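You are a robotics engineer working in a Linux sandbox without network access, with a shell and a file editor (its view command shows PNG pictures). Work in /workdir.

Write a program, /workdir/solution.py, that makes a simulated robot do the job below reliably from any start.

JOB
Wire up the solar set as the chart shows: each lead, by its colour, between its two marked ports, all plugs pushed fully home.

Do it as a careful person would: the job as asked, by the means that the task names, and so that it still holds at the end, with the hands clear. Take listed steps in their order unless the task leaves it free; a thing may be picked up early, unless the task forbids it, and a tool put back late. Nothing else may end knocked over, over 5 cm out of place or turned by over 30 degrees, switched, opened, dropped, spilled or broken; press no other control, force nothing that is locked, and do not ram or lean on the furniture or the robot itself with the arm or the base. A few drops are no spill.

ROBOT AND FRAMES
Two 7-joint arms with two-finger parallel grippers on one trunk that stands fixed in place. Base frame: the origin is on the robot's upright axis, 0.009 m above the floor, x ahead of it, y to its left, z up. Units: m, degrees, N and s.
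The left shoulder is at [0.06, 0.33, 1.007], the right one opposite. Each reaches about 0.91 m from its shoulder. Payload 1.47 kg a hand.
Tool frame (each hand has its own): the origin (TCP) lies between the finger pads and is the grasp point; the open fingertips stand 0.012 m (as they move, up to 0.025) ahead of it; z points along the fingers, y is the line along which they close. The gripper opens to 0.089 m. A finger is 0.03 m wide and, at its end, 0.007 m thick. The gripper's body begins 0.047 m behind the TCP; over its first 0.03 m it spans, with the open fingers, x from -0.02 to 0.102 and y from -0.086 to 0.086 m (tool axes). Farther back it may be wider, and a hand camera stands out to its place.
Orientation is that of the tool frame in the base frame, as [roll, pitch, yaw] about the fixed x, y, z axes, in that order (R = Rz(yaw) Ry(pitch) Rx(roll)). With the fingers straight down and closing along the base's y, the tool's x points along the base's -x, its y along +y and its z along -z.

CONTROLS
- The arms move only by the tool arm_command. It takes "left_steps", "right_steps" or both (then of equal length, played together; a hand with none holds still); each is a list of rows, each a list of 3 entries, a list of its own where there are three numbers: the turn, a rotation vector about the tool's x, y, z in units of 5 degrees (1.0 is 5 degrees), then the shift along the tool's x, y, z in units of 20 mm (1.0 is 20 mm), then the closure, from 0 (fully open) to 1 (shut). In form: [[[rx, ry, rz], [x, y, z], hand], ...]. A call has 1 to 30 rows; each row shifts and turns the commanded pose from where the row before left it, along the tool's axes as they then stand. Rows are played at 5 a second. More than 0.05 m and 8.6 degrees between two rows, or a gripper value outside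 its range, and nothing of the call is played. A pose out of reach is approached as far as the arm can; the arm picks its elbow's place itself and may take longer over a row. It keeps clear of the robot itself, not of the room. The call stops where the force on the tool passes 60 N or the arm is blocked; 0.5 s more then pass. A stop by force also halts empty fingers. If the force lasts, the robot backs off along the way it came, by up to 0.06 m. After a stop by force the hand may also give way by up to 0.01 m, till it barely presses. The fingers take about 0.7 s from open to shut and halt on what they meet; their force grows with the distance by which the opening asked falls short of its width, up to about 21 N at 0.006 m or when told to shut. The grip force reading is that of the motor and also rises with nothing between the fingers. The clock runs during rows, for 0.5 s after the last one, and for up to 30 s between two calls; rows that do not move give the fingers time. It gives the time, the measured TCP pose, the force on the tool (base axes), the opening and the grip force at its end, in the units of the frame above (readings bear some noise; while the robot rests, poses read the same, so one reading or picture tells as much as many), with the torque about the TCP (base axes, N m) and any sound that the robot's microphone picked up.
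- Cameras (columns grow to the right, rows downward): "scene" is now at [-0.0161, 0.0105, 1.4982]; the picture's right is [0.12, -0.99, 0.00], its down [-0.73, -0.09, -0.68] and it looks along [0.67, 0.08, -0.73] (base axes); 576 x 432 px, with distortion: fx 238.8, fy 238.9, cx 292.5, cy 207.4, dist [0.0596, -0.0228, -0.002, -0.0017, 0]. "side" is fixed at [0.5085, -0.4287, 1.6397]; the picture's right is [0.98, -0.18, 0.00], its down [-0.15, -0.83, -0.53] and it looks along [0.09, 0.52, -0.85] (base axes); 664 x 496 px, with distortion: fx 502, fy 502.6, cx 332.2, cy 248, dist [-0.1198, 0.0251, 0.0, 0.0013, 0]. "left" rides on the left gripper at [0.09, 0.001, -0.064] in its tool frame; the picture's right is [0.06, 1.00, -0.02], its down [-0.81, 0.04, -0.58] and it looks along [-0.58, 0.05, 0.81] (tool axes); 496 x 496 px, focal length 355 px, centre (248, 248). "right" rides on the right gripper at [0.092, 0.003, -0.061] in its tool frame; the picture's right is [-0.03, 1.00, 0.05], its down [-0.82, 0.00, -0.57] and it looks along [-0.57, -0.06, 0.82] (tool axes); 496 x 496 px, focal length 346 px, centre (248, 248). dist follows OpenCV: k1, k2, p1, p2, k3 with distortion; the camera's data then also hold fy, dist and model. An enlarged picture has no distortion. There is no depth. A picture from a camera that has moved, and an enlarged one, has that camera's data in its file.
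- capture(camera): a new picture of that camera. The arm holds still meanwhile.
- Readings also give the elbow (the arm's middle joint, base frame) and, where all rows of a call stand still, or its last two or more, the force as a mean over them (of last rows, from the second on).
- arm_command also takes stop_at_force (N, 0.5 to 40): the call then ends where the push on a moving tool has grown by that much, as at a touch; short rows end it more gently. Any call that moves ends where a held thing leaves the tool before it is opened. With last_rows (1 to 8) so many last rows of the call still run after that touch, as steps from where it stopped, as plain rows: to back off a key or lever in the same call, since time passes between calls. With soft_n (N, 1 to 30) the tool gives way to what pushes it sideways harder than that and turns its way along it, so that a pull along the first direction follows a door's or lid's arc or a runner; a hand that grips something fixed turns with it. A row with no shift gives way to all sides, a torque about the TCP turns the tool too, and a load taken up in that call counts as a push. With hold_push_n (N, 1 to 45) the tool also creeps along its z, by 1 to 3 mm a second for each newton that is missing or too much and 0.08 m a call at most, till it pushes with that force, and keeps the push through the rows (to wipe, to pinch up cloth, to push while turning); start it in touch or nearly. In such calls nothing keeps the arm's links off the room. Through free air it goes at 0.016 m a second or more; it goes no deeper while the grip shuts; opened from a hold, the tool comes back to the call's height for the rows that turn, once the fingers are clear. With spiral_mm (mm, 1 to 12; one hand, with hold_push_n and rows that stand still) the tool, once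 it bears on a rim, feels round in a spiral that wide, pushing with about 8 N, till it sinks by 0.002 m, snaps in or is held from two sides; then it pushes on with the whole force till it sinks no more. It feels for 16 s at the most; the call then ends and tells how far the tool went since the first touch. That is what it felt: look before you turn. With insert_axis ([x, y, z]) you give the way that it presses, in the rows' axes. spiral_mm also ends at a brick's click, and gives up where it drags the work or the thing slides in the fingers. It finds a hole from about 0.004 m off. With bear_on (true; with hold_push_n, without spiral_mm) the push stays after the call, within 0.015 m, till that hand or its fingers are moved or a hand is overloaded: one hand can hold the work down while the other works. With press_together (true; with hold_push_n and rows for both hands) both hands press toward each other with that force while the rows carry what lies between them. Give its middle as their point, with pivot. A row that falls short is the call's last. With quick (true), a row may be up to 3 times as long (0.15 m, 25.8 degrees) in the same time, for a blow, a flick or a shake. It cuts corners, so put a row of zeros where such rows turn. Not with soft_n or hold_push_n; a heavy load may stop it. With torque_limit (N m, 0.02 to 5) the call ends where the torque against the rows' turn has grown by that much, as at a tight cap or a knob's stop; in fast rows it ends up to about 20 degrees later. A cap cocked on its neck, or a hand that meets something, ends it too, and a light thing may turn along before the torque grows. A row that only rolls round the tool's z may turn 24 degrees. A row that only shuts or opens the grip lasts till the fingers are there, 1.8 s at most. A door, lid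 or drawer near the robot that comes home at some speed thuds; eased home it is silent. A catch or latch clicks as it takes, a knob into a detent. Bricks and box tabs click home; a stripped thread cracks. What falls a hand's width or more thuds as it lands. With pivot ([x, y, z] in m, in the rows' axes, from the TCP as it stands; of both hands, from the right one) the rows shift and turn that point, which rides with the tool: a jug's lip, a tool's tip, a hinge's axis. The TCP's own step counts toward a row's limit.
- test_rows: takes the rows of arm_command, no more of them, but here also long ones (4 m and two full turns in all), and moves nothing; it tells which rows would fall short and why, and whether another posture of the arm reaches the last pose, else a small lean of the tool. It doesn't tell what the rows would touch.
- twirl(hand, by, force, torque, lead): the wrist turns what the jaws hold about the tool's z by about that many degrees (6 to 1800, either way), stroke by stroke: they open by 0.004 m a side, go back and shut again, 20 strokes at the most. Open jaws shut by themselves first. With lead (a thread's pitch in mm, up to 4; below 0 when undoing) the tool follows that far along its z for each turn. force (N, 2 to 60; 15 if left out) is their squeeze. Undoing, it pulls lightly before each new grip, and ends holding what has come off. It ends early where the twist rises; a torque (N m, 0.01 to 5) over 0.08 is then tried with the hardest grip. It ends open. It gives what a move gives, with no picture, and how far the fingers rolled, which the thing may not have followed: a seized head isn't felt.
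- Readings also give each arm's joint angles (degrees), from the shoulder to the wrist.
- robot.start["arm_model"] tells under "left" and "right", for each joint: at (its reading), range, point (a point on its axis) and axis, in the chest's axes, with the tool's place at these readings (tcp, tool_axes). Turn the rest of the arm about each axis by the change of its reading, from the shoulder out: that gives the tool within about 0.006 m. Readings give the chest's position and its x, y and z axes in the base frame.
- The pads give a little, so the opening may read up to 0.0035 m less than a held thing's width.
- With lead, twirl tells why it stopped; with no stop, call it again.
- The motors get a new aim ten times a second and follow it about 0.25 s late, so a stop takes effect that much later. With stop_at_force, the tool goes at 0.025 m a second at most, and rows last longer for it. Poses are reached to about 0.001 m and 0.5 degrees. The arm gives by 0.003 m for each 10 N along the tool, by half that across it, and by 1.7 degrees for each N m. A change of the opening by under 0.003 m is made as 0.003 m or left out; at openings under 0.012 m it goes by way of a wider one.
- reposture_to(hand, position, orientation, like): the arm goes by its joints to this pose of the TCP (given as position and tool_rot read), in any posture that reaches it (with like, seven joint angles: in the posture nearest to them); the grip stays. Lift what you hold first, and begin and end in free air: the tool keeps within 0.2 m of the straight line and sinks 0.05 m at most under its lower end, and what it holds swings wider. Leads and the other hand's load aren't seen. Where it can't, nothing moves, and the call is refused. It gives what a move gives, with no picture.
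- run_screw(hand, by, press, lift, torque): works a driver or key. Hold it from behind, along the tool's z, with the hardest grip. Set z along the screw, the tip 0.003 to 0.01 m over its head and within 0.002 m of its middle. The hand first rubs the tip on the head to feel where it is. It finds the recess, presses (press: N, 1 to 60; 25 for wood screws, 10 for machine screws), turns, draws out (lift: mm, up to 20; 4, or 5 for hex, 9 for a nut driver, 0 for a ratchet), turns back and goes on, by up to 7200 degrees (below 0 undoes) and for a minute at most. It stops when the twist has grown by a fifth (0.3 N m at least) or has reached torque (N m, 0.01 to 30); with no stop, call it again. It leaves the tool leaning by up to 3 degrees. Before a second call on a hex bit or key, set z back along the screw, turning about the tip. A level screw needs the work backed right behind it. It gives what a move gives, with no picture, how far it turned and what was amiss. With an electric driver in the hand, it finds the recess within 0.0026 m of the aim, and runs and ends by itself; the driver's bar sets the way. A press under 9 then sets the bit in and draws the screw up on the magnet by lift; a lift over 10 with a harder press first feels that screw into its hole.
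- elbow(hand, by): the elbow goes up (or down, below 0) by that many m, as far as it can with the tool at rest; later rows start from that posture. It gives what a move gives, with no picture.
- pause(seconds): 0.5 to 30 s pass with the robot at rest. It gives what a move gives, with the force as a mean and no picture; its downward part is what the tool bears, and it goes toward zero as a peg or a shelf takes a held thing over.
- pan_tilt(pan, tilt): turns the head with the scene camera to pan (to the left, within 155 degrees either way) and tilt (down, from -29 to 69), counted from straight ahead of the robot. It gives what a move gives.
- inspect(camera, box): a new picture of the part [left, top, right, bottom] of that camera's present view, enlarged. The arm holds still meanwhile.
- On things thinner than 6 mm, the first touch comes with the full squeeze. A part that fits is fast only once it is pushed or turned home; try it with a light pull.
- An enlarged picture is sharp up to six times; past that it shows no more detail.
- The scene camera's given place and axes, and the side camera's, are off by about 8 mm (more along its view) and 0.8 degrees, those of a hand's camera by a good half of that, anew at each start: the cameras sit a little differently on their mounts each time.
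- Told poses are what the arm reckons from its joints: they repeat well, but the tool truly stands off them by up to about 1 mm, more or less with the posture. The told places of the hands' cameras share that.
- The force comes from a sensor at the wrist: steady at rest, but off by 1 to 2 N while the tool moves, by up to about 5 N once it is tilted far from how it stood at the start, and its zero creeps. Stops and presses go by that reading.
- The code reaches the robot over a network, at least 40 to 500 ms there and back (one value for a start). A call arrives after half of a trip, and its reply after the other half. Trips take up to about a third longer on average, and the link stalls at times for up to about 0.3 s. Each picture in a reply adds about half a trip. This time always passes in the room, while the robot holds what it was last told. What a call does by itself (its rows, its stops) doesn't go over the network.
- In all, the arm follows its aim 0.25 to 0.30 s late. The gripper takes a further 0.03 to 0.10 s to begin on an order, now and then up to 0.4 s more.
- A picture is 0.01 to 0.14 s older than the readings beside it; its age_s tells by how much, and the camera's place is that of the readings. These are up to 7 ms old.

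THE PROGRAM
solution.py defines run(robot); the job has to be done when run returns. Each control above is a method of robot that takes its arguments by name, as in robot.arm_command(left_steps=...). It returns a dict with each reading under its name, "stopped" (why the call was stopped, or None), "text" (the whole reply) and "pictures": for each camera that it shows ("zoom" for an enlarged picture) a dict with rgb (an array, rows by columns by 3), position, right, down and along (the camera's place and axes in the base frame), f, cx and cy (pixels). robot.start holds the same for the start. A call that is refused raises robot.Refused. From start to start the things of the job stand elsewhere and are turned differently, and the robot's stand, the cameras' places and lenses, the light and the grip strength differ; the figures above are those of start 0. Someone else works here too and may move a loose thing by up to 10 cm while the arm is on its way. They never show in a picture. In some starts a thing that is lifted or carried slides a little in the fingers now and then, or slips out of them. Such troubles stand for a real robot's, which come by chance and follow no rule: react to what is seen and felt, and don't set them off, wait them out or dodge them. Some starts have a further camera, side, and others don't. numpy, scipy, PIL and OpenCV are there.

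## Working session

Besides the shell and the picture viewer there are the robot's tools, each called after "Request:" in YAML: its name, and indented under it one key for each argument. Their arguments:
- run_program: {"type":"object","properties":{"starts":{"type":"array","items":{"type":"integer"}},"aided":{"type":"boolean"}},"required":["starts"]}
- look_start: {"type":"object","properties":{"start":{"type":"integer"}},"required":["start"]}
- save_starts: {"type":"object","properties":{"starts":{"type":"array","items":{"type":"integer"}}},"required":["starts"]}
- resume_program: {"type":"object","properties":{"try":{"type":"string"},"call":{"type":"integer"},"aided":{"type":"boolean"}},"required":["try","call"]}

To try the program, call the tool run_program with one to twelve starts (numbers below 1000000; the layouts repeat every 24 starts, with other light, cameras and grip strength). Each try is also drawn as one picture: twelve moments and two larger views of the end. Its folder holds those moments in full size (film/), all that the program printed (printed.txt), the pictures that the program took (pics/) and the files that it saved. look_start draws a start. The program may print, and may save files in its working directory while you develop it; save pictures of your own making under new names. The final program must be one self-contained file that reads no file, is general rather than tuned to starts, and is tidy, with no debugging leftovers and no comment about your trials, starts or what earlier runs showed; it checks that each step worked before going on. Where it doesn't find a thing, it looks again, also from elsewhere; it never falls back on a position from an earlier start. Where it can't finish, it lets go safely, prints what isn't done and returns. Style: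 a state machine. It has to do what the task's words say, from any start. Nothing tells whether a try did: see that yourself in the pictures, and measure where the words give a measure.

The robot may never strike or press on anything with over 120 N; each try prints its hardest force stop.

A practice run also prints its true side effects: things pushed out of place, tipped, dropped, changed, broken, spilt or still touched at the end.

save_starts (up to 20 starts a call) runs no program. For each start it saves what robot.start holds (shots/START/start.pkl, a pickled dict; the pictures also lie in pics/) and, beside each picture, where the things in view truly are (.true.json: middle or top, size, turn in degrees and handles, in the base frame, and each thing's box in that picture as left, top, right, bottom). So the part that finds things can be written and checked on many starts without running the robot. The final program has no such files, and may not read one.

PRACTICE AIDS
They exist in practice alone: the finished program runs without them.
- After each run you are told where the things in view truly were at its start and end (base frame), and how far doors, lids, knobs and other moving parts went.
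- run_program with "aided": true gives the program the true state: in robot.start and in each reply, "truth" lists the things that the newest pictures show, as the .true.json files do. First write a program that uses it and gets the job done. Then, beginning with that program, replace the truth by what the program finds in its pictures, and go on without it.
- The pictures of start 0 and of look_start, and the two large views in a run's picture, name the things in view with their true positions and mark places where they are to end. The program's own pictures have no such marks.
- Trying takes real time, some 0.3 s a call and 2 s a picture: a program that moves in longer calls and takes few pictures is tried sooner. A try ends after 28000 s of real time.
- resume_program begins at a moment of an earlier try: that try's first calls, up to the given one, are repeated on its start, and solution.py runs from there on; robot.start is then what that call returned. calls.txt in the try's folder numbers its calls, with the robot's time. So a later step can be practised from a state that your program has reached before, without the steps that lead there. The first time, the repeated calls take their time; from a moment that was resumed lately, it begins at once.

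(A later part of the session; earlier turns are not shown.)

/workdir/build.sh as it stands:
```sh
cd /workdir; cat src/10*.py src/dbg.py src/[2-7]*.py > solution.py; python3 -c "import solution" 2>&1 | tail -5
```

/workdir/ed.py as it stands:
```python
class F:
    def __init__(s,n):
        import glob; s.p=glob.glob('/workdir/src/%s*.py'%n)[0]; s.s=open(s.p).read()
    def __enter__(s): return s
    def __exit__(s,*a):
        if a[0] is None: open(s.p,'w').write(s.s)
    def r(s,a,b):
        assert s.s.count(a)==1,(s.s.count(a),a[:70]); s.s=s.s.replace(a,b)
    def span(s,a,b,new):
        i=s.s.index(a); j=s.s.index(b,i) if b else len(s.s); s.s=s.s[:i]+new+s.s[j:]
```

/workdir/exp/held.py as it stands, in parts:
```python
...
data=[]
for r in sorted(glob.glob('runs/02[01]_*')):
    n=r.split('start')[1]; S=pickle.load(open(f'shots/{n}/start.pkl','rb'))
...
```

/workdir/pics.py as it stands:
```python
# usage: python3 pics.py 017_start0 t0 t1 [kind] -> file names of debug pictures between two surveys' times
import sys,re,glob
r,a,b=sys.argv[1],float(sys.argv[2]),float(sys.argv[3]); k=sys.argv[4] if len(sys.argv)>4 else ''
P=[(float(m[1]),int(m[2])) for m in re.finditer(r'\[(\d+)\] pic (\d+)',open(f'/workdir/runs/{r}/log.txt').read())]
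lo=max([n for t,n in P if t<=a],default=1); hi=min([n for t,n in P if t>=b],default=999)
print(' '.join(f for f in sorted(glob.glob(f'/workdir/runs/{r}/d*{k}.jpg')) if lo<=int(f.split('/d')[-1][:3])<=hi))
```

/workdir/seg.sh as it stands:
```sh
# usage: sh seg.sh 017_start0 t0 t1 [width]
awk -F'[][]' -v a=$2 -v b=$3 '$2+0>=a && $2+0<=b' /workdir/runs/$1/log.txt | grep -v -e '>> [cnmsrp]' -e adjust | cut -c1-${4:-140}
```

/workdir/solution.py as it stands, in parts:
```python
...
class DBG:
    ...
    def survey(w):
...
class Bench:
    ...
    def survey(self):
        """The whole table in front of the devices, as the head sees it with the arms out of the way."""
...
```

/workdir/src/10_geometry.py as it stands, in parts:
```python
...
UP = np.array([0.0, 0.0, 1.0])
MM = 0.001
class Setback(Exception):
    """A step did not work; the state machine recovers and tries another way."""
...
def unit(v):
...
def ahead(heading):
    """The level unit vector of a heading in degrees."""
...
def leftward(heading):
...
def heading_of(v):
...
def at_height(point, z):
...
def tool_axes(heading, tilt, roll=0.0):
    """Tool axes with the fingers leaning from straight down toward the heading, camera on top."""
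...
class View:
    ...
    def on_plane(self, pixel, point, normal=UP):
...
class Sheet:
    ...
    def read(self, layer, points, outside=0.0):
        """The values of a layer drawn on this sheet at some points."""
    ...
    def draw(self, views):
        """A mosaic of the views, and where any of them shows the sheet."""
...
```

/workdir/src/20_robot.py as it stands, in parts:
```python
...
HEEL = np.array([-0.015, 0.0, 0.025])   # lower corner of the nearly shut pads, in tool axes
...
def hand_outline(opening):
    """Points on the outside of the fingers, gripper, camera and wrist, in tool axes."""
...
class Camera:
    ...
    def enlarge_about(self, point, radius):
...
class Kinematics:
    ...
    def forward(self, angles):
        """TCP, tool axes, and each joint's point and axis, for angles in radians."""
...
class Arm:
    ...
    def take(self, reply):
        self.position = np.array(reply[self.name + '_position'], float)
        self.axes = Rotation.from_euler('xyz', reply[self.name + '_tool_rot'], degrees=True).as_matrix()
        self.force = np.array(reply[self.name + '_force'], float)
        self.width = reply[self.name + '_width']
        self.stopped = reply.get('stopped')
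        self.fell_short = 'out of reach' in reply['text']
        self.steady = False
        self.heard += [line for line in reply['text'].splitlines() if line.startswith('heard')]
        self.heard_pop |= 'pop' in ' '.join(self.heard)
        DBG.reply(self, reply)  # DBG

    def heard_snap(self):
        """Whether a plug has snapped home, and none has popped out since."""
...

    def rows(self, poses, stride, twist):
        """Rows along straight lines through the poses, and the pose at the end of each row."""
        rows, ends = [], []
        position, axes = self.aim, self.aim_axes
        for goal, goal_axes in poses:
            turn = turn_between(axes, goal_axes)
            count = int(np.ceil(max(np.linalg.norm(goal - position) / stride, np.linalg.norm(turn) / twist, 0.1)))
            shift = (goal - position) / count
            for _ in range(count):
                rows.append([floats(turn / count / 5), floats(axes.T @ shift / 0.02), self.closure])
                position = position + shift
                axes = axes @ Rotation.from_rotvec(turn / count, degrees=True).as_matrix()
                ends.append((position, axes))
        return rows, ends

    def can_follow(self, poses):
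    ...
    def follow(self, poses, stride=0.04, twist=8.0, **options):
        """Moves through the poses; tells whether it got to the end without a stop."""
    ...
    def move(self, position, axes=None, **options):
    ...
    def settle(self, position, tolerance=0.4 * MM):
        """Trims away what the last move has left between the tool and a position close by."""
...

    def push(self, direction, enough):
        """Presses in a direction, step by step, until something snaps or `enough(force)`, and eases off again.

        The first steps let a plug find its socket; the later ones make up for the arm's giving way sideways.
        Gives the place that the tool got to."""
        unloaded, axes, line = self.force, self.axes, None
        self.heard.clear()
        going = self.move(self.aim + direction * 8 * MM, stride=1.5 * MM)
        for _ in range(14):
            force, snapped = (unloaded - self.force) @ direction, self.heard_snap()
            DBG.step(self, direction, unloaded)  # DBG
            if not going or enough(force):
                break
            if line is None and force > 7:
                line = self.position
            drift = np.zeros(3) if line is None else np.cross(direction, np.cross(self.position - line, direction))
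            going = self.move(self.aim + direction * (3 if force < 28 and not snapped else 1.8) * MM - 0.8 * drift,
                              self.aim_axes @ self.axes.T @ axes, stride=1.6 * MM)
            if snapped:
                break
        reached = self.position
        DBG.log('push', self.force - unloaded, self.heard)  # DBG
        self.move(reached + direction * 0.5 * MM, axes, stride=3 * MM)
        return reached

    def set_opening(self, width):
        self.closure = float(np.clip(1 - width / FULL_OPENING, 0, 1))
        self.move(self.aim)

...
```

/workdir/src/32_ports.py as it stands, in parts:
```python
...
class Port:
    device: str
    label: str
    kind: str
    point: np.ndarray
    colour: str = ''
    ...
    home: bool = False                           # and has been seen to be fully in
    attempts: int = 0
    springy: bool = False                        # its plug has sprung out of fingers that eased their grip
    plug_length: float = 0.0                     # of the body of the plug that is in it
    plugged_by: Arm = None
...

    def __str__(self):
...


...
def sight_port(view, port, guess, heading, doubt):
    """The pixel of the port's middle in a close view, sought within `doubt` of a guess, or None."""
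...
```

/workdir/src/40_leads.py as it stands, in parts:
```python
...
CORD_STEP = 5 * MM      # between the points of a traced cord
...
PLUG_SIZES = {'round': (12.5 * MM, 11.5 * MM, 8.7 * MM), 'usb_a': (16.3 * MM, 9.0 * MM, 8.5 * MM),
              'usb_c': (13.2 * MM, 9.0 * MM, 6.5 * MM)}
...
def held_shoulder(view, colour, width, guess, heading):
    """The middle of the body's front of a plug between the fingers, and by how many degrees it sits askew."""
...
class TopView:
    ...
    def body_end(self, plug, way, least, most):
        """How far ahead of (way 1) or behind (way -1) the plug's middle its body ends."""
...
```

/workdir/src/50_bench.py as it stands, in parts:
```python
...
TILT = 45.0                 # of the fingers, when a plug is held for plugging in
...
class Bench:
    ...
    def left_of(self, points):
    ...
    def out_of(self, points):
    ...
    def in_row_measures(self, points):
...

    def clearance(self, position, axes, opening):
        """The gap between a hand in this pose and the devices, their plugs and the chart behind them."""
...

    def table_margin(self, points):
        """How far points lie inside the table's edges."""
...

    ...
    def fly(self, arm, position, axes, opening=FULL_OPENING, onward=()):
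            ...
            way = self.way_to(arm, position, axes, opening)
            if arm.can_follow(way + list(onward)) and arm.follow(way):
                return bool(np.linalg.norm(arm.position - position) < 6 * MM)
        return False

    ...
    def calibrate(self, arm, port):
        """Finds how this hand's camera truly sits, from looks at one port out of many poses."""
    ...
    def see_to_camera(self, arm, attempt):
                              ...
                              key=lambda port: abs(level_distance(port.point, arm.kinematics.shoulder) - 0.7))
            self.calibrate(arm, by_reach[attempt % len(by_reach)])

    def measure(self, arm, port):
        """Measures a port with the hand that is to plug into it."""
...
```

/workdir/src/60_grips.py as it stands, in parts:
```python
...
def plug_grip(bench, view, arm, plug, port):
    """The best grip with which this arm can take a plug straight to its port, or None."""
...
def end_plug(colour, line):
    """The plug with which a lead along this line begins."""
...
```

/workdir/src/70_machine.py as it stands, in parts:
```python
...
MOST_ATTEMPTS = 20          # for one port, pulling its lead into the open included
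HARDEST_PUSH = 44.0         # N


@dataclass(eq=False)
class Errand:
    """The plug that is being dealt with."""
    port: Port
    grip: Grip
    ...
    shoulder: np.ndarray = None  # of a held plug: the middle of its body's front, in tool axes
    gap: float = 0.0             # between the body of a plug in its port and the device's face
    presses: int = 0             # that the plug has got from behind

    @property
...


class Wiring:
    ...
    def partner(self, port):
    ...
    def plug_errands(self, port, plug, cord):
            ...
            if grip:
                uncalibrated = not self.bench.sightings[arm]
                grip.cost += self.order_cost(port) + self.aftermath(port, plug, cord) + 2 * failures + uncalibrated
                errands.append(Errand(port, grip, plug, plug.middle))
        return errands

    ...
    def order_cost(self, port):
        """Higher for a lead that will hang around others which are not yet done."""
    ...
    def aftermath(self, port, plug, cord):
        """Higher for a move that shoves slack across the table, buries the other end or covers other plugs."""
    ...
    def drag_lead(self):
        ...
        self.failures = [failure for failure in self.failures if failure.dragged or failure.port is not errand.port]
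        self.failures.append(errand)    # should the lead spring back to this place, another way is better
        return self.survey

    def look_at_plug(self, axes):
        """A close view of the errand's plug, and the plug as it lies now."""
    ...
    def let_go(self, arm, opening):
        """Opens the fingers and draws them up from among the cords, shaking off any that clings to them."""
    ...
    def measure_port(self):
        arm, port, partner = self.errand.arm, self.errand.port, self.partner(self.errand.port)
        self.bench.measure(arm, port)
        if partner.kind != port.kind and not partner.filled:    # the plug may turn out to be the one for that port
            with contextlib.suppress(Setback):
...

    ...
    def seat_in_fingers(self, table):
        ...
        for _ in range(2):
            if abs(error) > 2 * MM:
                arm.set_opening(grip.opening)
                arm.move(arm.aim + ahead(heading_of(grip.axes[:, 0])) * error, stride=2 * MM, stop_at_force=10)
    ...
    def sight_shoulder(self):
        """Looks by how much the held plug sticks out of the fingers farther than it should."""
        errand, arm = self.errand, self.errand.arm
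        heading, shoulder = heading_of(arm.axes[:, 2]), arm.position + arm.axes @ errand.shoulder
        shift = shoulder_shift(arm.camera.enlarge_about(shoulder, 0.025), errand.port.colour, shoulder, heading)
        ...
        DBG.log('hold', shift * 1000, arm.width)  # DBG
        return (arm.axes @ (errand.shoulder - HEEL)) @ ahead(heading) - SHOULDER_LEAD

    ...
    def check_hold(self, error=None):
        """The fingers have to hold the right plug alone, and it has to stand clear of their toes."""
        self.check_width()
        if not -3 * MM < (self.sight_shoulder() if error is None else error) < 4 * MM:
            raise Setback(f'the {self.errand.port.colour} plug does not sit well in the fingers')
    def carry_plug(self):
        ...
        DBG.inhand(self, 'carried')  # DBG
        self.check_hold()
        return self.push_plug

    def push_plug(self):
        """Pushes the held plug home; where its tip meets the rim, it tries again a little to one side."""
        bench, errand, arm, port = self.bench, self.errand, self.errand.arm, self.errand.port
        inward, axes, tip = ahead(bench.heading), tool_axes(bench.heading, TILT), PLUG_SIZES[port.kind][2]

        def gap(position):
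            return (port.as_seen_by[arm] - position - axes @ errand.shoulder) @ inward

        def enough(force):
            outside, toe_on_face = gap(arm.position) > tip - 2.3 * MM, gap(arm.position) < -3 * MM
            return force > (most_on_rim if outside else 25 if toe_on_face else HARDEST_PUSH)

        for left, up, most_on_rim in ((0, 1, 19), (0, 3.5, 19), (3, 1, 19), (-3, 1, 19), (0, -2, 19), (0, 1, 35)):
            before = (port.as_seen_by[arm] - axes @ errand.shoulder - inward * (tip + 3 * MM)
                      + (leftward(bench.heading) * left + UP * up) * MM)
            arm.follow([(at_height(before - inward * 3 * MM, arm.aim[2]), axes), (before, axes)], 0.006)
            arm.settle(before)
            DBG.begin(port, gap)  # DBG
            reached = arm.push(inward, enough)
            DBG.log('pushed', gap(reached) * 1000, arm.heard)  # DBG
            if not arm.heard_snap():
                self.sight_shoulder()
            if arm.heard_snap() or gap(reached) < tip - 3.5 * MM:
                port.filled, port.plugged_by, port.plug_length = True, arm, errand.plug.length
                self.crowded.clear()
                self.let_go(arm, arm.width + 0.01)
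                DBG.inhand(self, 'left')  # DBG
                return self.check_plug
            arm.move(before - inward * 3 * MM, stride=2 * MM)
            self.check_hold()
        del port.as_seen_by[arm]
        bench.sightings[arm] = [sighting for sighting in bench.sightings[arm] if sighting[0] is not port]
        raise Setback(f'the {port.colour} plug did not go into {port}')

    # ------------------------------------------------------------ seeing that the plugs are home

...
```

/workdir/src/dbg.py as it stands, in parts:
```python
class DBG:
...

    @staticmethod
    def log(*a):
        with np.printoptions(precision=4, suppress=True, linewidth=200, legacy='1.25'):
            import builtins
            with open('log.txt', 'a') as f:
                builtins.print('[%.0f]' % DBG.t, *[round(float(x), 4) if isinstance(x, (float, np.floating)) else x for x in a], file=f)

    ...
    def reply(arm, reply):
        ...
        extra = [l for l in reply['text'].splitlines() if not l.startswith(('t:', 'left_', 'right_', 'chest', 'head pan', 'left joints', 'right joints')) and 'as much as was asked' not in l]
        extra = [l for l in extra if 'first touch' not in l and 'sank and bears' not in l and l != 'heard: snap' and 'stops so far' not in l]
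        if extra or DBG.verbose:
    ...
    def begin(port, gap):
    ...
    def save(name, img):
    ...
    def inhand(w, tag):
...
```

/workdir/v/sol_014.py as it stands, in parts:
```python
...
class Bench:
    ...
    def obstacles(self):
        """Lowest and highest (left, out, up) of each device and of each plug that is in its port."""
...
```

```bash
cd /workdir && python3 - <<'E'
from ed import F
with F('20') as f:
    f.r('''        self.stopped = reply.get('stopped')
''','''        self.angles = np.radians(reply[self.name + '_joint angles'])
        self.stopped = reply.get('stopped') or ('the arm leant' if 'leant on' in reply['text'] else None)
''')
    f.r('''    def rows(self, poses''','''    def wrist_at(self, position, axes):
        """About where the wrist's joint comes to be at a pose, if the arm keeps its posture."""
        joints = self.kinematics.forward(self.angles)[2]
        aside = np.cross(self.axes[:, 2], np.cross(joints[5] - joints[6], self.axes[:, 2]))
        aside = unit(np.cross(axes[:, 2], np.cross(aside, axes[:, 2])))
        return position - axes[:, 2] * self.kinematics.hand_length + aside * self.kinematics.wrist_offset

    def rows(self, poses''')
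    f.span("    def push(self","    def set_opening",'''    def push(self, direction, enough):
        """Presses in a direction, step by step, until something snaps or `enough(force, gain)`, and eases off again.

        The first steps let a plug find its socket; the later ones make up for the arm's giving way sideways.
        Gives the place that the tool got to."""
        unloaded, axes, last, line = self.force, self.axes, self.position, None
        self.heard.clear()
        going = self.move(self.aim + direction * 6.5 * MM, stride=1.5 * MM)
        for _ in range(16):
            force, snapped = (unloaded - self.force) @ direction, self.heard_snap()
            DBG.step(self, direction, unloaded)  # DBG
            if not going or enough(force, (self.position - last) @ direction):
                break
            last = self.position
            if line is None and force > 7:
                line = self.position
            drift = np.zeros(3) if line is None else np.cross(direction, np.cross(self.position - line, direction))
            step = 3 * MM if 12 < force < 28 and not snapped else 2 * MM
            going = self.move(self.aim + direction * step - 0.8 * drift, self.aim_axes @ self.axes.T @ axes,
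                              stride=1.6 * MM)
            if snapped:
                break
        reached = self.position
        DBG.log('push', self.force - unloaded, self.heard)  # DBG
        self.move(reached + direction * 0.5 * MM, axes, stride=3 * MM)
        return reached

''')
with F('50') as f:
    f.span("    def clearance","    def table_margin",'''    def gap_to_devices(self, points):
        """The gap between some points and the devices, their plugs and the chart behind them."""
        points = self.in_row_measures(points)[:, None]
        low, high = self.obstacles.transpose(1, 0, 2)
        beyond = np.maximum(low - points, points - high)
        gaps = np.linalg.norm(np.maximum(beyond, 0), axis=-1) + np.minimum(beyond.max(-1), 0)
        return float(min(gaps.min(), points[..., 1].min() + 0.14))

    def clearance(self, position, axes, opening):
        return self.gap_to_devices(position + hand_outline(opening) @ axes.T)

    def wrist_passes(self, arm, poses):
        DBG.wrist(self.gap_to_devices(np.array([arm.wrist_at(*pose) for pose in poses])), arm)  # DBG
        return self.gap_to_devices(np.array([arm.wrist_at(*pose) for pose in poses])) > 0.045

''')
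    f.r('''            if arm.can_follow(way + list(onward)) and arm.follow(way):
                return bool(np.linalg.norm(arm.position - position) < 6 * MM)
''','''            poses = way + list(onward)
            if (self.wrist_passes(arm, poses) and arm.can_follow(poses) and arm.follow(way)
                    and self.wrist_passes(arm, poses[len(way) - 1:])):
                return bool(np.linalg.norm(arm.position - position) < 6 * MM)
''')
    f.r("self.calibrate(arm, by_reach[attempt % len(by_reach)])","self.calibrate(arm, by_reach[attempt % len(by_reach[:3])])")
with F('32') as f: pass
with F('30') as f: pass
import glob
for n in ('30','32'):
    with F(n) as f:
        if 'attempts: int = 0\n' in f.s:
            f.r("    attempts: int = 0\n","    attempts: int = 0\n    missed_by: list = field(default_factory=list)  # the arm, for each time that a plug did not find it\n")
with F('70') as f:
    f.r("    gap: float = 0.0  ","    askew: bool = False          # and whether it sits turned between the fingers\n    gap: float = 0.0  ")
    f.r('''                uncalibrated = not self.bench.sightings[arm]
                grip.cost += self.order_cost(port) + self.aftermath(port, plug, cord) + 2 * failures + uncalibrated
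''','''                doubts = 2 * (failures + port.missed_by.count(arm)) + (not self.bench.sightings[arm])
                grip.cost += self.order_cost(port) + self.aftermath(port, plug, cord) + doubts
''')
    f.r('''        self.bench.measure(arm, port)
        if partner''','''        if port.missed_by.count(arm) > 1:
            self.bench.sightings[arm].clear()
        self.bench.measure(arm, port)
        if partner''')
    f.r("            if abs(error) > 2 * MM:\n","            if abs(error) > 2 * MM or self.errand.askew:\n")
    f.span("        heading, shoulder = heading_of(arm.axes[:, 2]), arm.position","        return (arm.axes @ (errand.shoulder - HEEL))",'''        heading, guess = heading_of(arm.axes[:, 2]), arm.position + arm.axes @ errand.shoulder
        view = arm.camera.enlarge_about(guess, 0.025)
        guess = arm.position + arm.axes @ errand.shoulder
        shoulder, skew = held_shoulder(view, errand.port.colour, arm.width, guess, heading)
        errand.shoulder, errand.askew = arm.axes.T @ (shoulder - arm.position), abs(skew) > 4
        DBG.log('hold', (shoulder - guess) @ ahead(heading) * 1000, arm.width, errand.shoulder[1] * -1000, skew)  # DBG
''')
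    f.r("if not -3 * MM < (self.sight_shoulder() if error is None else error) < 4 * MM:","if not -3 * MM < (self.sight_shoulder() if error is None else error) < 4 * MM or self.errand.askew:")
    f.r('''        self.check_hold()
        return self.push_plug
''','''        self.check_hold()
        return self.line_up

    def line_up(self):
        """Looks at the port from where the held plug was looked at, so that the camera's errors cancel."""
        errand, arm, heading = self.errand, self.errand.arm, self.bench.heading
        errand.socket = errand.port.as_seen_by[arm]
        view = arm.camera.enlarge_about(errand.socket, 0.025)
        pixel = sight_port(view, errand.port, errand.socket, heading, 5 * MM)
        if pixel is not None:
            aside = (view.on_plane(pixel, errand.socket, ahead(heading)) - errand.socket) @ leftward(heading)
            DBG.log('aside', errand.port.kind, aside * 1000, (view.on_plane(pixel, errand.socket, ahead(heading)) - errand.socket)[2] * 1000, errand.shoulder[1] * -1000)  # DBG
            errand.socket = errand.socket + leftward(heading) * aside * (abs(aside) < 4 * MM)
        else: DBG.log('aside', errand.port.kind, 'none')  # DBG
        arm.aim, arm.aim_axes = arm.position, arm.axes
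        return self.push_plug
''')
    f.r("    gap: float = 0.0  ","    socket: np.ndarray = None    # where the held plug is to meet its port\n    gap: float = 0.0  ")
    f.span("    def push_plug","    # ------------------------------------------------------------ seeing that",'''    def push_plug(self):
        """Pushes the held plug home; where its tip meets the rim, it tries again a little higher or lower."""
        bench, errand, arm, port = self.bench, self.errand, self.errand.arm, self.errand.port
        inward, axes, tip = ahead(bench.heading), tool_axes(bench.heading, TILT), PLUG_SIZES[port.kind][2]

        def gap(position):
            return (errand.socket - position - axes @ errand.shoulder) @ inward

        def enough(force, gain):
            on_rim, toe_on_face = gap(arm.position) > tip - 2.3 * MM and gain < 0.4 * MM, gap(arm.position) < -3 * MM
            return force > (most_on_rim if on_rim else 25 if toe_on_face else HARDEST_PUSH)

        for left, up, most_on_rim in AIMS[len(port.missed_by) % len(AIMS)]:
            before = (errand.socket - axes @ errand.shoulder - inward * (tip + 3 * MM)
                      + (leftward(bench.heading) * left + UP * up) * MM)
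            slack = arm.aim - arm.position
            arm.follow([(at_height(before - inward * 3 * MM + slack, arm.aim[2]), axes), (before + slack, axes)], 0.006)
            arm.settle(before, 0.3 * MM)
            DBG.begin(port, gap)  # DBG
            reached = arm.push(inward, enough)
            DBG.log('pushed', gap(reached) * 1000, arm.heard)  # DBG
            if not arm.heard_snap() and gap(reached) < tip - 3.5 * MM:
                self.sight_shoulder()
            if arm.heard_snap() or gap(reached) < tip - 3.5 * MM:
                port.filled, port.plugged_by, port.plug_length = True, arm, errand.plug.length
                self.crowded.clear()
                self.let_go(arm, arm.width + 0.01)
                DBG.inhand(self, 'left')  # DBG
                return self.check_plug
            errand.missed = True
            arm.move(before - inward * 6 * MM, stride=2 * MM)
            self.check_hold()
        raise Setback(f'the {port.colour} plug did not go into {port}')

''')
    f.r("    gap: float = 0.0  ","    missed: bool = False         # its tip has met the rim\n    gap: float = 0.0  ")
    f.r('''            self.failures.append(errand)
        if arm.closure == 1''','''            self.failures.append(errand)
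        if errand.missed:
            errand.port.missed_by.append(arm)
        if arm.closure == 1''')
    f.r('''HARDEST_PUSH = 44.0         # N
''','''HARDEST_PUSH = 44.0         # N
# For each new grip on a plug, the tries: mm left of and over the port, and the most N with which to bear on its rim.
# Each push on the rim lifts the tip between the fingers by about a millimetre.
AIMS = [[(0, 0, 10), (0, -2.6, 10), (0, -0.2, 10), (0, -3.4, 24)],
        [(0, -1.5, 10), (0, 0.8, 10), (1.6, -2, 10), (-1.6, -3, 10), (0, -4, 32)],
        [(0, 0, 32), (0, -4, 20)]]
''')
s=open('src/dbg.py').read()
s=s.replace("and 'stops so far' not in l]","and ' so far' not in l]")
s=s.replace("    @staticmethod\n    def save(","    @staticmethod\n    def wrist(gap, arm):\n        if gap < 0.06: DBG.log('WRIST', gap, np.degrees(arm.angles).round())\n\n    @staticmethod\n    def save(")
open('src/dbg.py','w').write(s)
E
sh build.sh
```

```text
(no output)
```

```bash
cd /workdir && python3 - <<'E'
from ed import F
with F('70') as f: f.r("lambda force: force > HARDEST_PUSH","lambda force, gain: force > HARDEST_PUSH")
E
sh build.sh; python3 tale.py 021 | cut -c1-900; python3 story.py 021_start39 0 7 0 1100 2
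```

```text
39: 0dfan.blu 1dcha.red 2dfan2.P 3dfan2.blu 4Tsol 5dcha.P 6Tusb rim6!sit 7Tcha 8Tusb 9Tbat!room 10Trad!room 11drad.P^ 12Trad 13Tlan 14Tlam!room 15dlam.P^ 16Tlam 17Tbat!room 18dbat.red 19Tout!gone 20Tbat!room 21dbat.red 22Tbat!width 23Tout!gone 24Tfan2 rim6!into 25dbat.red 26Tfan2 rim6!into 27Tfan2 rim6!into 28Tfan2 rim6!into 29Tfan!room 30dfan.blu 31Tfan 32Tbat!gone 33Tbat!gone 34dfan2.blu 35Tfan2 rim6!into 36Tfan2 rim6!into 37Tfan2 rim6!into 38dout.yel 39Tout!gone 40Tout!gone 41dfan2.P 42Tfan2 rim6!into 43Tfan2 rim6!into 44Tfan2 rim6!into 45dout.yel 46Tout!gone 47Tout!gone 48dbat.red 49Tbat!gone 50Tfan2 rim6!into 51Tbat!gone 52dbat!gone 53dfan2.blu 54Tfan2 rim6!into 55Tfan2 rim6!into 56Tfan2 rim6!into 57dbat.red 58Tbat!gone 59Tbat!gone 60Tfan2 rim6!into 61Tbat!gone 62Tbat!gone 63dout.yel!along 64Tout!gone 65Tout!gone 66dout!gone 67dbat.red 68Tbat 69dout.yel 70dout.yel 71Tout!gone 72Tout
43: 0dbat.P 1Tusb 2Trad rim5!sit 3Trad 4Tlam 5Tlan rim5 6Tfan2 rim2 7Tfan 8Tout 9Tcha 10Tbat 11Tsol PRESS PRESS!home {heard: pop} 12Tsol
44: 0drad.bla 1dfan.blu 2Tcha 3Tout!width 4Tusb rim4 {m} rim 5Tusb rim5!sit 6Tusb rim4!sit 7Tusb rim3!sit 8Tusb 9Trad!room 10Tout!width 11dout.P 12Tout!width 13Trad!room 14Tout!width 15dout.P 16Trad!room 17Tout!width 18Tbat 19Tsol 20Tout 21Trad!room 22drad.P^ 23Trad rim5 {m} rim 24Trad rim6 25Trad rim5!sit 26Trad rim5!sit 27Trad 28Tlan 29Tlam!room 30dlam.P^ 31Tlam!room 32dlam.P^ 33Tlam 34Tfan2 35Tfan!room 36dfan.blu 37Tfan
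45: 0dbat.P 1dsol.P 2dusb.P 3drad.bla 4Trad 5Tusb 6Tlan 7Tlam!room 8dlam.P^ 9Tlam 10Tfan2!room 11dfan2.gre!along 12Tbat rim 13Tout 14Tsol!room 15dsol.yel 16Tsol 17Tcha!room 18dcha.P^ 19Tcha 20Tfan2!room 21Tfan 22Tfan2 PRESS
46: 0dlam.P 1dbat.red 2drad!lost 3drad!lost 4drad!lost 5drad!lost 6drad!lost 7Tout 8Tcha 9Tbat 10Tsol 11Tusb {m}!down {m} 12Tusb {m} rim {m} rim {m} rim {m} rim {m} 13Trad {m}!room {m} 14drad {m}.bla {m} 15Trad {m}!width {m} 16Trad {m} 17Tlan {m} 18Tlam {m} 19Tfan2 {m} 20Tfan {m}
47: 0drad.P 1dout.yel 2dfan.P 3Tusb 4Trad 5Tlan 6Tlam 7Tbat 8Tout 9Tsol!room 10dsol.yel 11Tfan2 12Tsol 13Tfan!room {m} 14dfan.P 15Tfan 16Tcha
77
```

View /tmp/m.png

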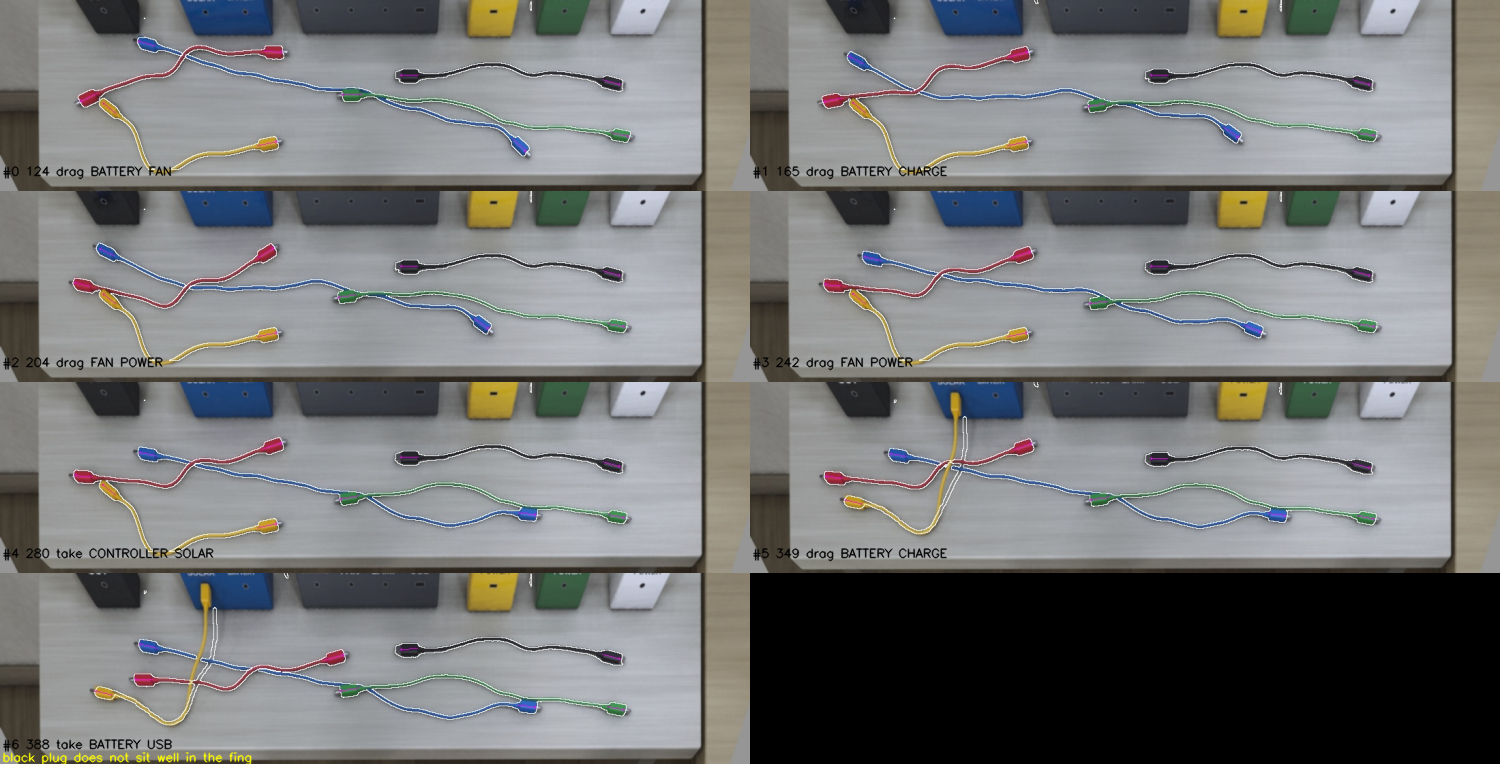

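```bash
cd /workdir && cat story.py | head -20; python3 story.py 021_start39 16 32 0 520 4
```

```text
# usage: story.py 019_start25 first last x0 x1 [cols] : surveys with the errand that followed
import sys,re,cv2,numpy as np
r=sys.argv[1]; a,b,x0,x1=map(int,sys.argv[2:6]); cols=int(sys.argv[6]) if len(sys.argv)>6 else 4
S=[]
for l in open(f'runs/{r}/log.txt'):
    m=re.match(r'\[(\d+)\] pic (\d+)',l)
    if m: S.append([int(m[2]),'#%d %s'%(len(S),m[1]),''])
    m=re.search(r">> (take|drag)_\w+ \('(.*?)'",l)
    if m: S[-1][1]+=' %s %s'%(m[1],' '.join(m[2].split()[1:]))
    m=re.search(r'SETBACK (.*)',l)
    if m and S: S[-1][2]=m[1][4:44]
ims=[]; w=1500//cols
for n,t,s in S[a:b]:
    im=cv2.imread(f'runs/{r}/d{n:03d}_survey.jpg')[:,x0:x1]; im=cv2.resize(im,(w,im.shape[0]*w//im.shape[1]),interpolation=cv2.INTER_AREA)
    cv2.putText(im,t,(2,im.shape[0]-16),0,0.4,(0,0,0),1,16); cv2.putText(im,s,(2,im.shape[0]-3),0,0.4,(0,255,255),1,16); ims.append(im)
print(len(S)); ims+=[ims[0]*0]*(-len(ims)%cols)
cv2.imwrite('/tmp/m.png',np.vstack([np.hstack(ims[i:i+cols]) for i in range(0,len(ims),cols)]))
77
```

View /tmp/m.png

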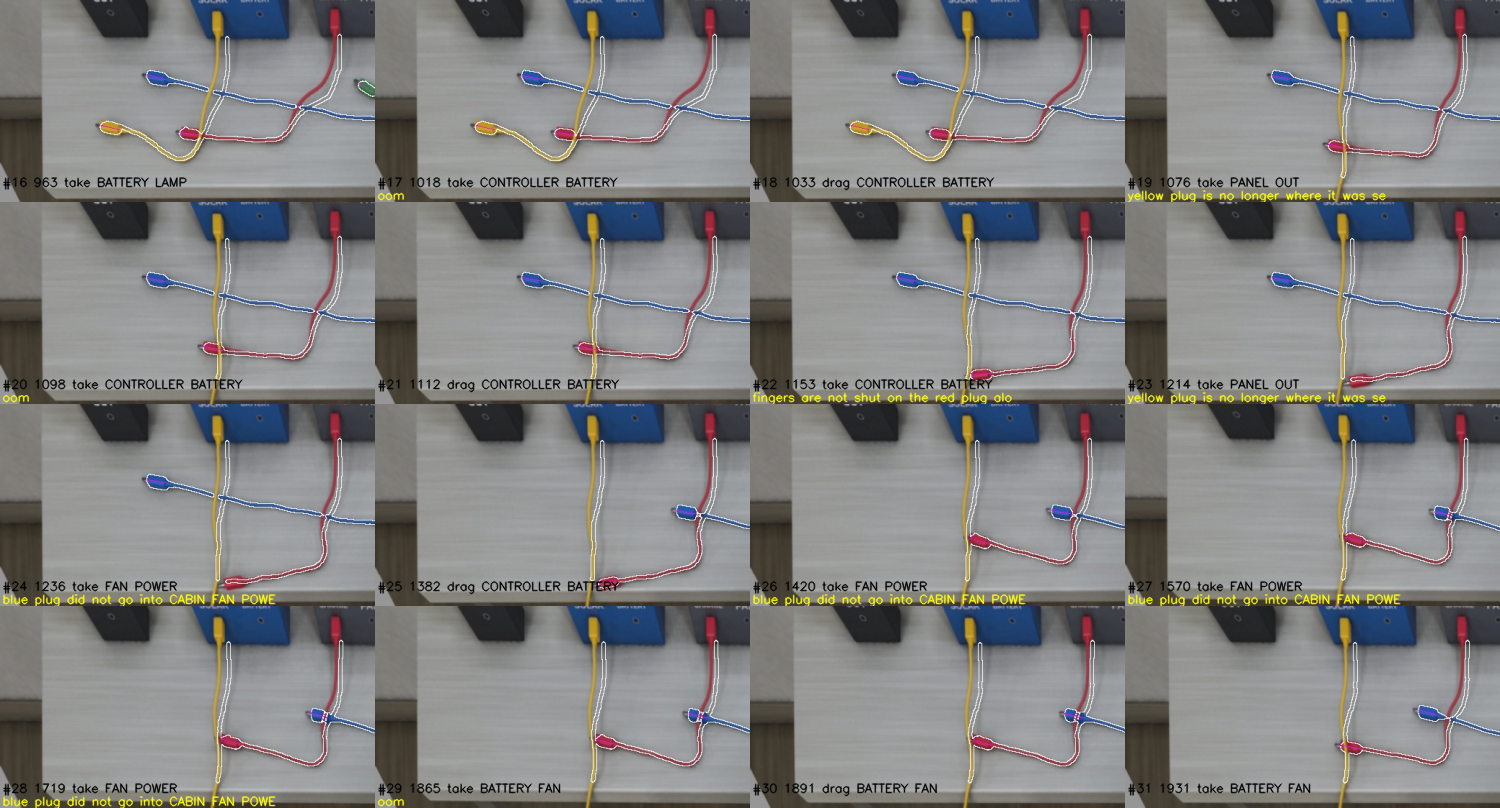

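```bash
cd /workdir && grep -e '^\[349\] choose' -e '^\[1033\] choose' -e '^\[1076\] choose' -e '^\[1098\] choose' runs/021_start39/log.txt | tr -d "',"; sh seg.sh 021_start39 1033 1075 | grep -v choose | cut -c1-160; sh seg.sh 021_start39 1112 1152 | grep  'drag ' | cut -c1-160;  python3 story.py 021_start39 68 74 0 520 6; cp /tmp/m.png /tmp/a.png;  python3 story.py 021_start44 9 21 0 400 6; cp /tmp/m.png /tmp/b.png; python3 story.py 021_start46 2 8 600 1000 6; python3 -c "
import cv2,numpy as np; cv2.imwrite('/tmp/m.png',np.vstack([cv2.imread('/tmp/%s.png'%k) for k in 'abm']))"
```

```text
[349] choose [(yellow OUT l T 0.9) (red CHARGE l P -2.5) (red CHARGE l red -2.4) (red CHARGE l red -2.3) (red BATTERY l T 4.5) (blue POWER r T 24.5) (blue FAN l T 17.0) (green POWER l T 6.9) (green POWER r T 7.2) (green LAMP l T 14.3) (green LAMP r T 15.1) (black POWER l T 3.8) (black POWER r T 4.8) (black USB l T 1.5) (black USB r T 1.2)]
[1033] choose [(yellow OUT l T 3.8) (red BATTERY l P 4.4) (red BATTERY l red 3.5) (red BATTERY l red 3.4) (red BATTERY l yel 5.7) (red BATTERY l yel 5.8) (red BATTERY l yel 5.8) (red BATTERY l yel 6.1) (red BATTERY l yel 6.5) (blue POWER r T 3.6) (blue FAN l T 6.3)]
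[1076] choose [(yellow OUT l T 1.7) (red BATTERY l T 3.0) (blue POWER r T 3.2) (blue FAN l T 6.2)]
[1098] choose [(yellow OUT l T 3.7) (red BATTERY l T 3.0) (blue POWER r T 3.2) (blue FAN l T 6.2)]
[1033] pic 43
[1033] >> drag_lead ('CHARGE CONTROLLER BATTERY', 'left')
[1043] drag red False False [0.2398 0.141  0.006 ] [0.1798 0.1347 0.006 ] turn 0 skew 0 tilt 20 crowd 0
[1056] touch 0.2617 0.7332 [0.1 0.  1.1] True
[1059] drag width 0.0032 [ 1.3 -0.3  1.3]
[1122] drag red False False [0.2253 0.1572 0.006 ] [0.1653 0.1527 0.006 ] turn 0 skew 0 tilt 20 crowd 0
[1136] drag width 0.0029 [-0.8 -0.4  0.1]
77
40
23
```

View /tmp/m.png

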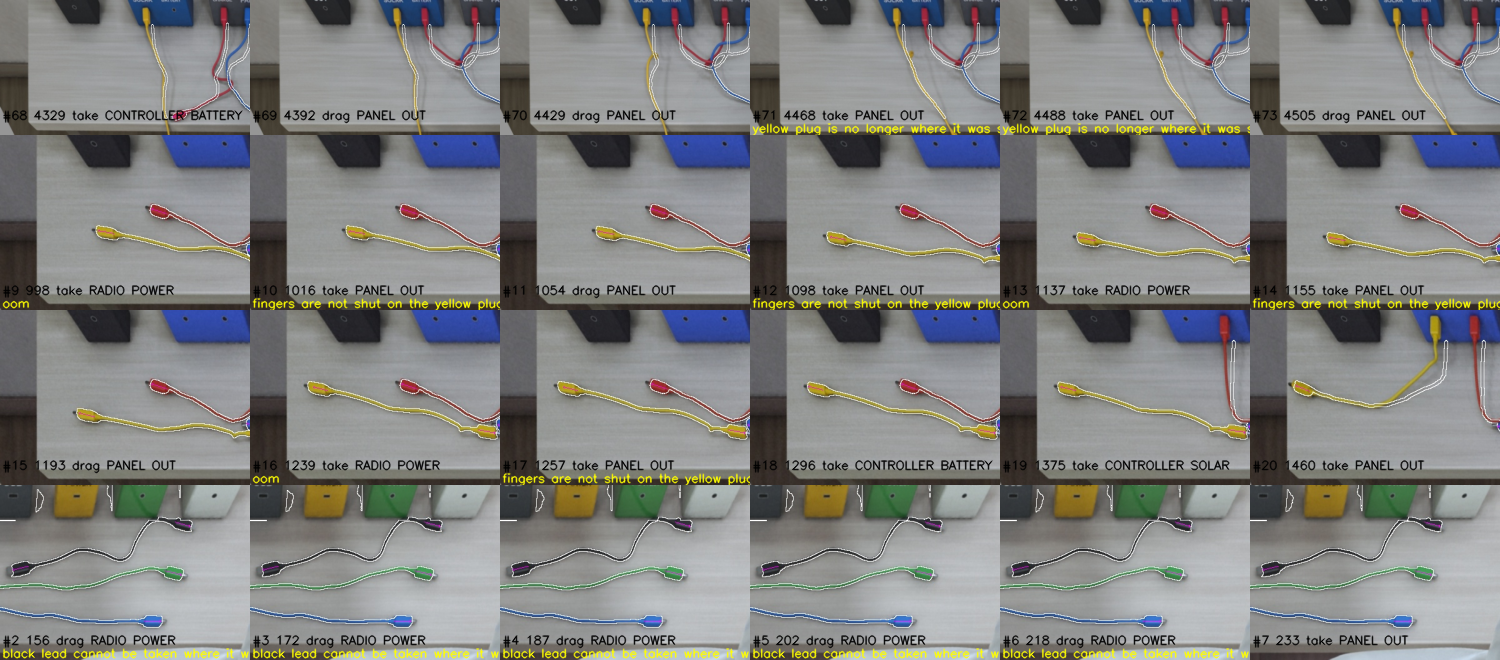

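```bash
cd /workdir && grep -B7 -A5 'pressed' runs/021_start43/log.txt | grep -v choose | cut -c1-150 | head -24; grep CONSOL runs/021_start43/steps.txt | cut -c1-260; grep -B3 -A1 'pressed' runs/021_start45/log.txt | cut -c1-150; T=$(grep pressed runs/021_start43/log.txt | head -1 | tr -d '[]' | cut -d' ' -f1); python3 mont.py /tmp/m.png 6 250 $(python3 pics.py 021_start46 157 180 near) $(python3 pics.py 021_start43 $T $T near)
```

```text
[955] push [-16.4  -9.    2.1] ['heard: snap']
[956] pushed 0.8873 ['heard: snap']
[961] >> check_plug 
[964] gap CHARGE CONTROLLER SOLAR True 144.0 2.6057 True
[964] >> press_plug 
[974] boot 0.0063 [ 1.2 -0.9  0.9]
[984] push [-41.2 -24.3   7.4] []
[986] pressed [2.9469 0.589  0.8481] []
[992] >> check_plug 
[1001] gap CHARGE CONTROLLER SOLAR True 144.0 2.9807 False
[1001] >> press_plug 
[1010] boot 0.0059 [ 1.  -0.4  0.9]
[1022] push [-42.1 -25.    9.8] []
[1024] pressed [ 2.7185  0.7042 -0.4036] []
[1030] >> check_plug 
[1040] gap CHARGE CONTROLLER SOLAR True 144.0 2.8975 False
[1040] >> pull_plug 
[1049] boot 0.0126 [ 0.9 -0.4  0.8]
[1049] SETBACK the yellow plug does not go home in CHARGE CONTROLLER SOLAR
[949] CONSOL d: 6.6/6N(0,0) 5.6/11N(-0,-0) 4.1/14N(0,-0) 1.0/15N(-0,-0)*
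[974] CONSOL d: 0.3/16N(0,0) 0.3/22N(-0,0) 0.3/30N(-0,-0) 0.3/34N(-0,0) -0.7/37N(-1,-0) -1.6/38N(-1,0) -2.1/40N(-1,0) -2.5/43N(-1,1) -2.6/47N(-1,1)
[1010] CONSOL d: 0.1/16N(0,0) 0.1/22N(0,0) 0.1/28N(0,-0) 0.2/32N(-1,0) 0.2/37N(-1,0) 0.1/38N(-1,0) -1.7/39N(-1,-0) -2.4/41N(-1,0) -2.7/44N(-0,0) -2.7/48N(-1,-0)
[1100] CONSOL d: 7.1/6N(0,0) 6.0/8N(-0,-0) 4.7/14N(-1,-0) 4.1/17N(-1,-0) 3.8/24N(-0,-1) 3.8/27N(-1,-1) 3.5/33N(-0,-1) 3.6/35N(-1,-2) 3.5/37N(-1,-2) -3.3/29N(-1,0)*
[1640] >> press_plug 
[1652] boot 0.006 [ 0.3  0.1 -0.3]
[1670] push [-46.9  -7.2   9.8] []
[1672] pressed [ 7.0281 -0.7547 -0.6367] []
[1678] >> check_plug 
```

View /tmp/m.png

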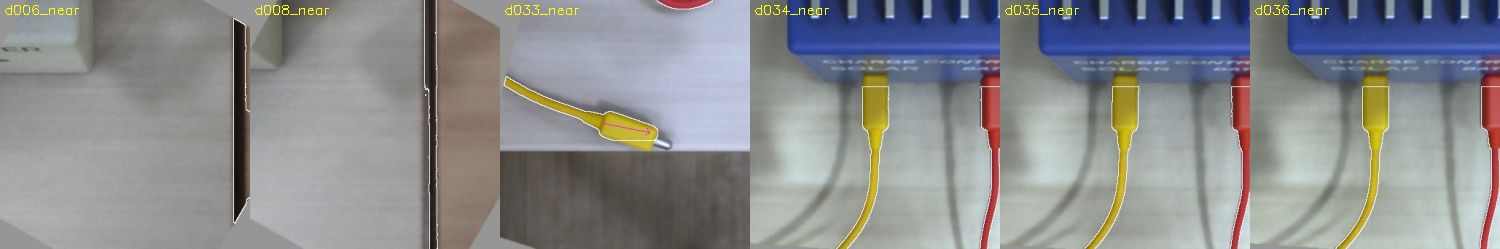

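```bash
cd /workdir && grep -e 'gap CABIN' -e pushed runs/021_start45/log.txt | tail -4| cut -c1-150; grep -h '\] gap' runs/02[01]*/log.txt | awk '{printf "%s %.1f\n",$NF,$(NF-1)}' | sort | awk '{a[$1]=a[$1]" "$2} END{for(k in a)print k,a[k]}' | python3 -c "
import sys,numpy as np
for l in sys.stdin:
    k,*v=l.split(); print(k,np.percentile(np.array(v,float),[0,2,10,50,90,98,100]).round(1))"
cat > exp/edges.py <<'E'
import sys,re,glob,json,pickle; sys.path.insert(0,'/workdir')
from solution import *
ims=[]
for r in sorted(glob.glob('runs/02[01]_*')+glob.glob('runs/01[789]_*')):
    f=sorted(glob.glob(r+'/d*survey.jpg'))
    if f: im=cv2.imread(f[0]); t=np.hstack([im[:,:150],im[:,-150:]])[::2,::2].copy(); cv2.putText(t,r.split('start')[1],(55,130),0,0.5,(0,0,255)); ims.append(t)
ims+=[ims[0]*0]*(-len(ims)%10)
cv2.imwrite('/tmp/m.png',np.vstack([np.hstack(ims[i:i+10]) for i in range(0,len(ims),10)]))
E
python3 exp/edges.py
```

```text
[1290] pushed -0.409 ['heard: snap']
[1405] pushed 0.3843 ['heard: snap']
[1473] pushed -0.15 ['heard: snap']
[1483] gap CABIN FAN POWER True 140.0 0.3091 True
True [-2.1 -1.3 -1.  -0.2  0.3  1.1  2.6]
False [-1.6 -0.6 -0.3  0.   0.5  5.1  7.5]
```

View /tmp/m.png

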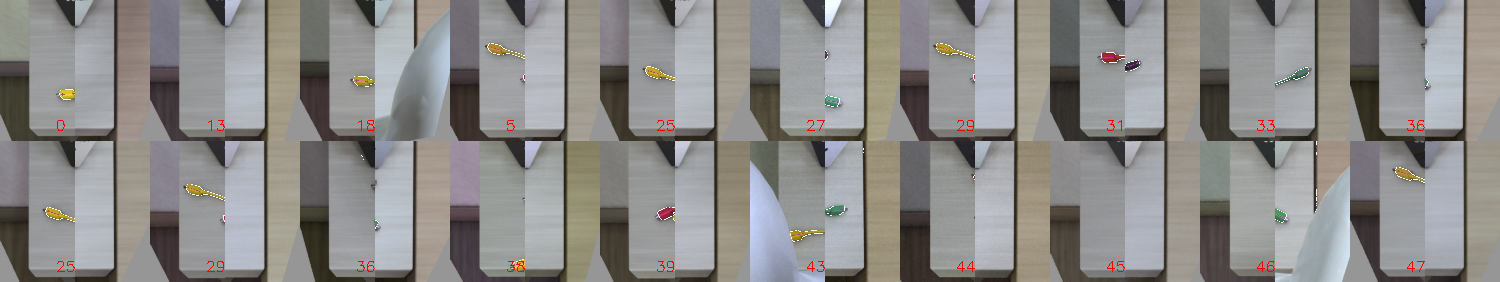

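```bash
cd /workdir && python3 - <<'E'
from ed import F
with F('50') as f:
    f.span("        light = np.log(cv2.medianBlur(np.uint8(sheet.draw","    def hover",'''        grey = sheet.draw(views)[0].mean(-1)
        light = np.log(cv2.medianBlur(np.uint8(grey), 15) + 5.0)
        lefts, outs = self.left_of(sheet.points[0]), self.out_of(sheet.points[:, 0])
        along_row, outward = np.median(light[outs < 0.15], 0), np.median(light[:, np.abs(lefts) < 0.35], 1)
        far_side = np.median(grey[outs < 0.06], 0)
        along_row -= far_side < 0.6 * ndimage.median_filter(far_side, 21)      # a dark slit before the next table

        def edge(profile, places, beyond):
            steps = places[(np.abs(np.gradient(profile)) > 0.035) & (places > beyond)]
            return min(steps, default=places.max()) - 4 * MM

        DBG.log('edges', -edge(along_row, -lefts, 0.41), edge(along_row, lefts, 0.41), edge(outward, outs, 0.12))  # DBG
        return -edge(along_row, -lefts, 0.41), edge(along_row, lefts, 0.41), edge(outward, outs, 0.12)

''')
with F('70') as f:
    f.r('''        ends = [(plug or end_plug(colour, cord[::4]), cord) for plug, cord in itertools.zip_longest(plugs, cords)
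                if plug or len(cord) > 4]
''','''        ends = [(plug, cord) if plug else self.unseen_end(colour, cord)
                for plug, cord in itertools.zip_longest(plugs, cords) if plug or len(cord) > 4]
''')
    f.r('''    def choose(self):''','''    def unseen_end(self, colour, cord):
        """The likely plug at the beginning of a cord, and the cord with what may hang over the table's edge."""
        if self.bench.table_margin(cord[0]) < 0.015:
            cord = np.vstack([cord[0] + np.outer(np.arange(12, 0, -1) * CORD_STEP, unit(cord[0] - cord[4])), cord])
        return end_plug(colour, cord[::4]), cord

    def choose(self):''')
    f.r("        far_end, cost = partner.point, 0.0\n","        far_end, cost = partner.point, -2.0       # a lead that is fast at one end only may spring off the table\n")
    f.r('''        cornered = plug.score and not any(plug_grip(bench, self.view, arm, plug, port) for arm in bench.arms)
''','''        cornered = bench.table_margin(plug.middle) < 0 or plug.score and not any(
            plug_grip(bench, self.view, arm, plug, port) for arm in bench.arms)
''')
    f.r('''        gap = errand.gap = view.body_end(rear, -1, -3 * MM, 8 * MM)
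''','''        gap = view.body_end(rear, -1, -3 * MM, 8 * MM)
        unmoved, errand.gap = errand.presses and abs(gap - errand.gap) < MM, gap
''')
    f.r('''            port.home = seen and gap < (2.5 if snapped else 1.2) * MM
''','''            errand.snapped |= snapped
            port.home = seen and gap < (4 if errand.snapped and unmoved else 2.5 if snapped else 1.2) * MM
''')
    f.r("    gap: float = 0.0  ","    snapped: bool = False        # it has been heard to snap home\n    gap: float = 0.0  ")
E
sh build.sh
```

```text
(no output)
```

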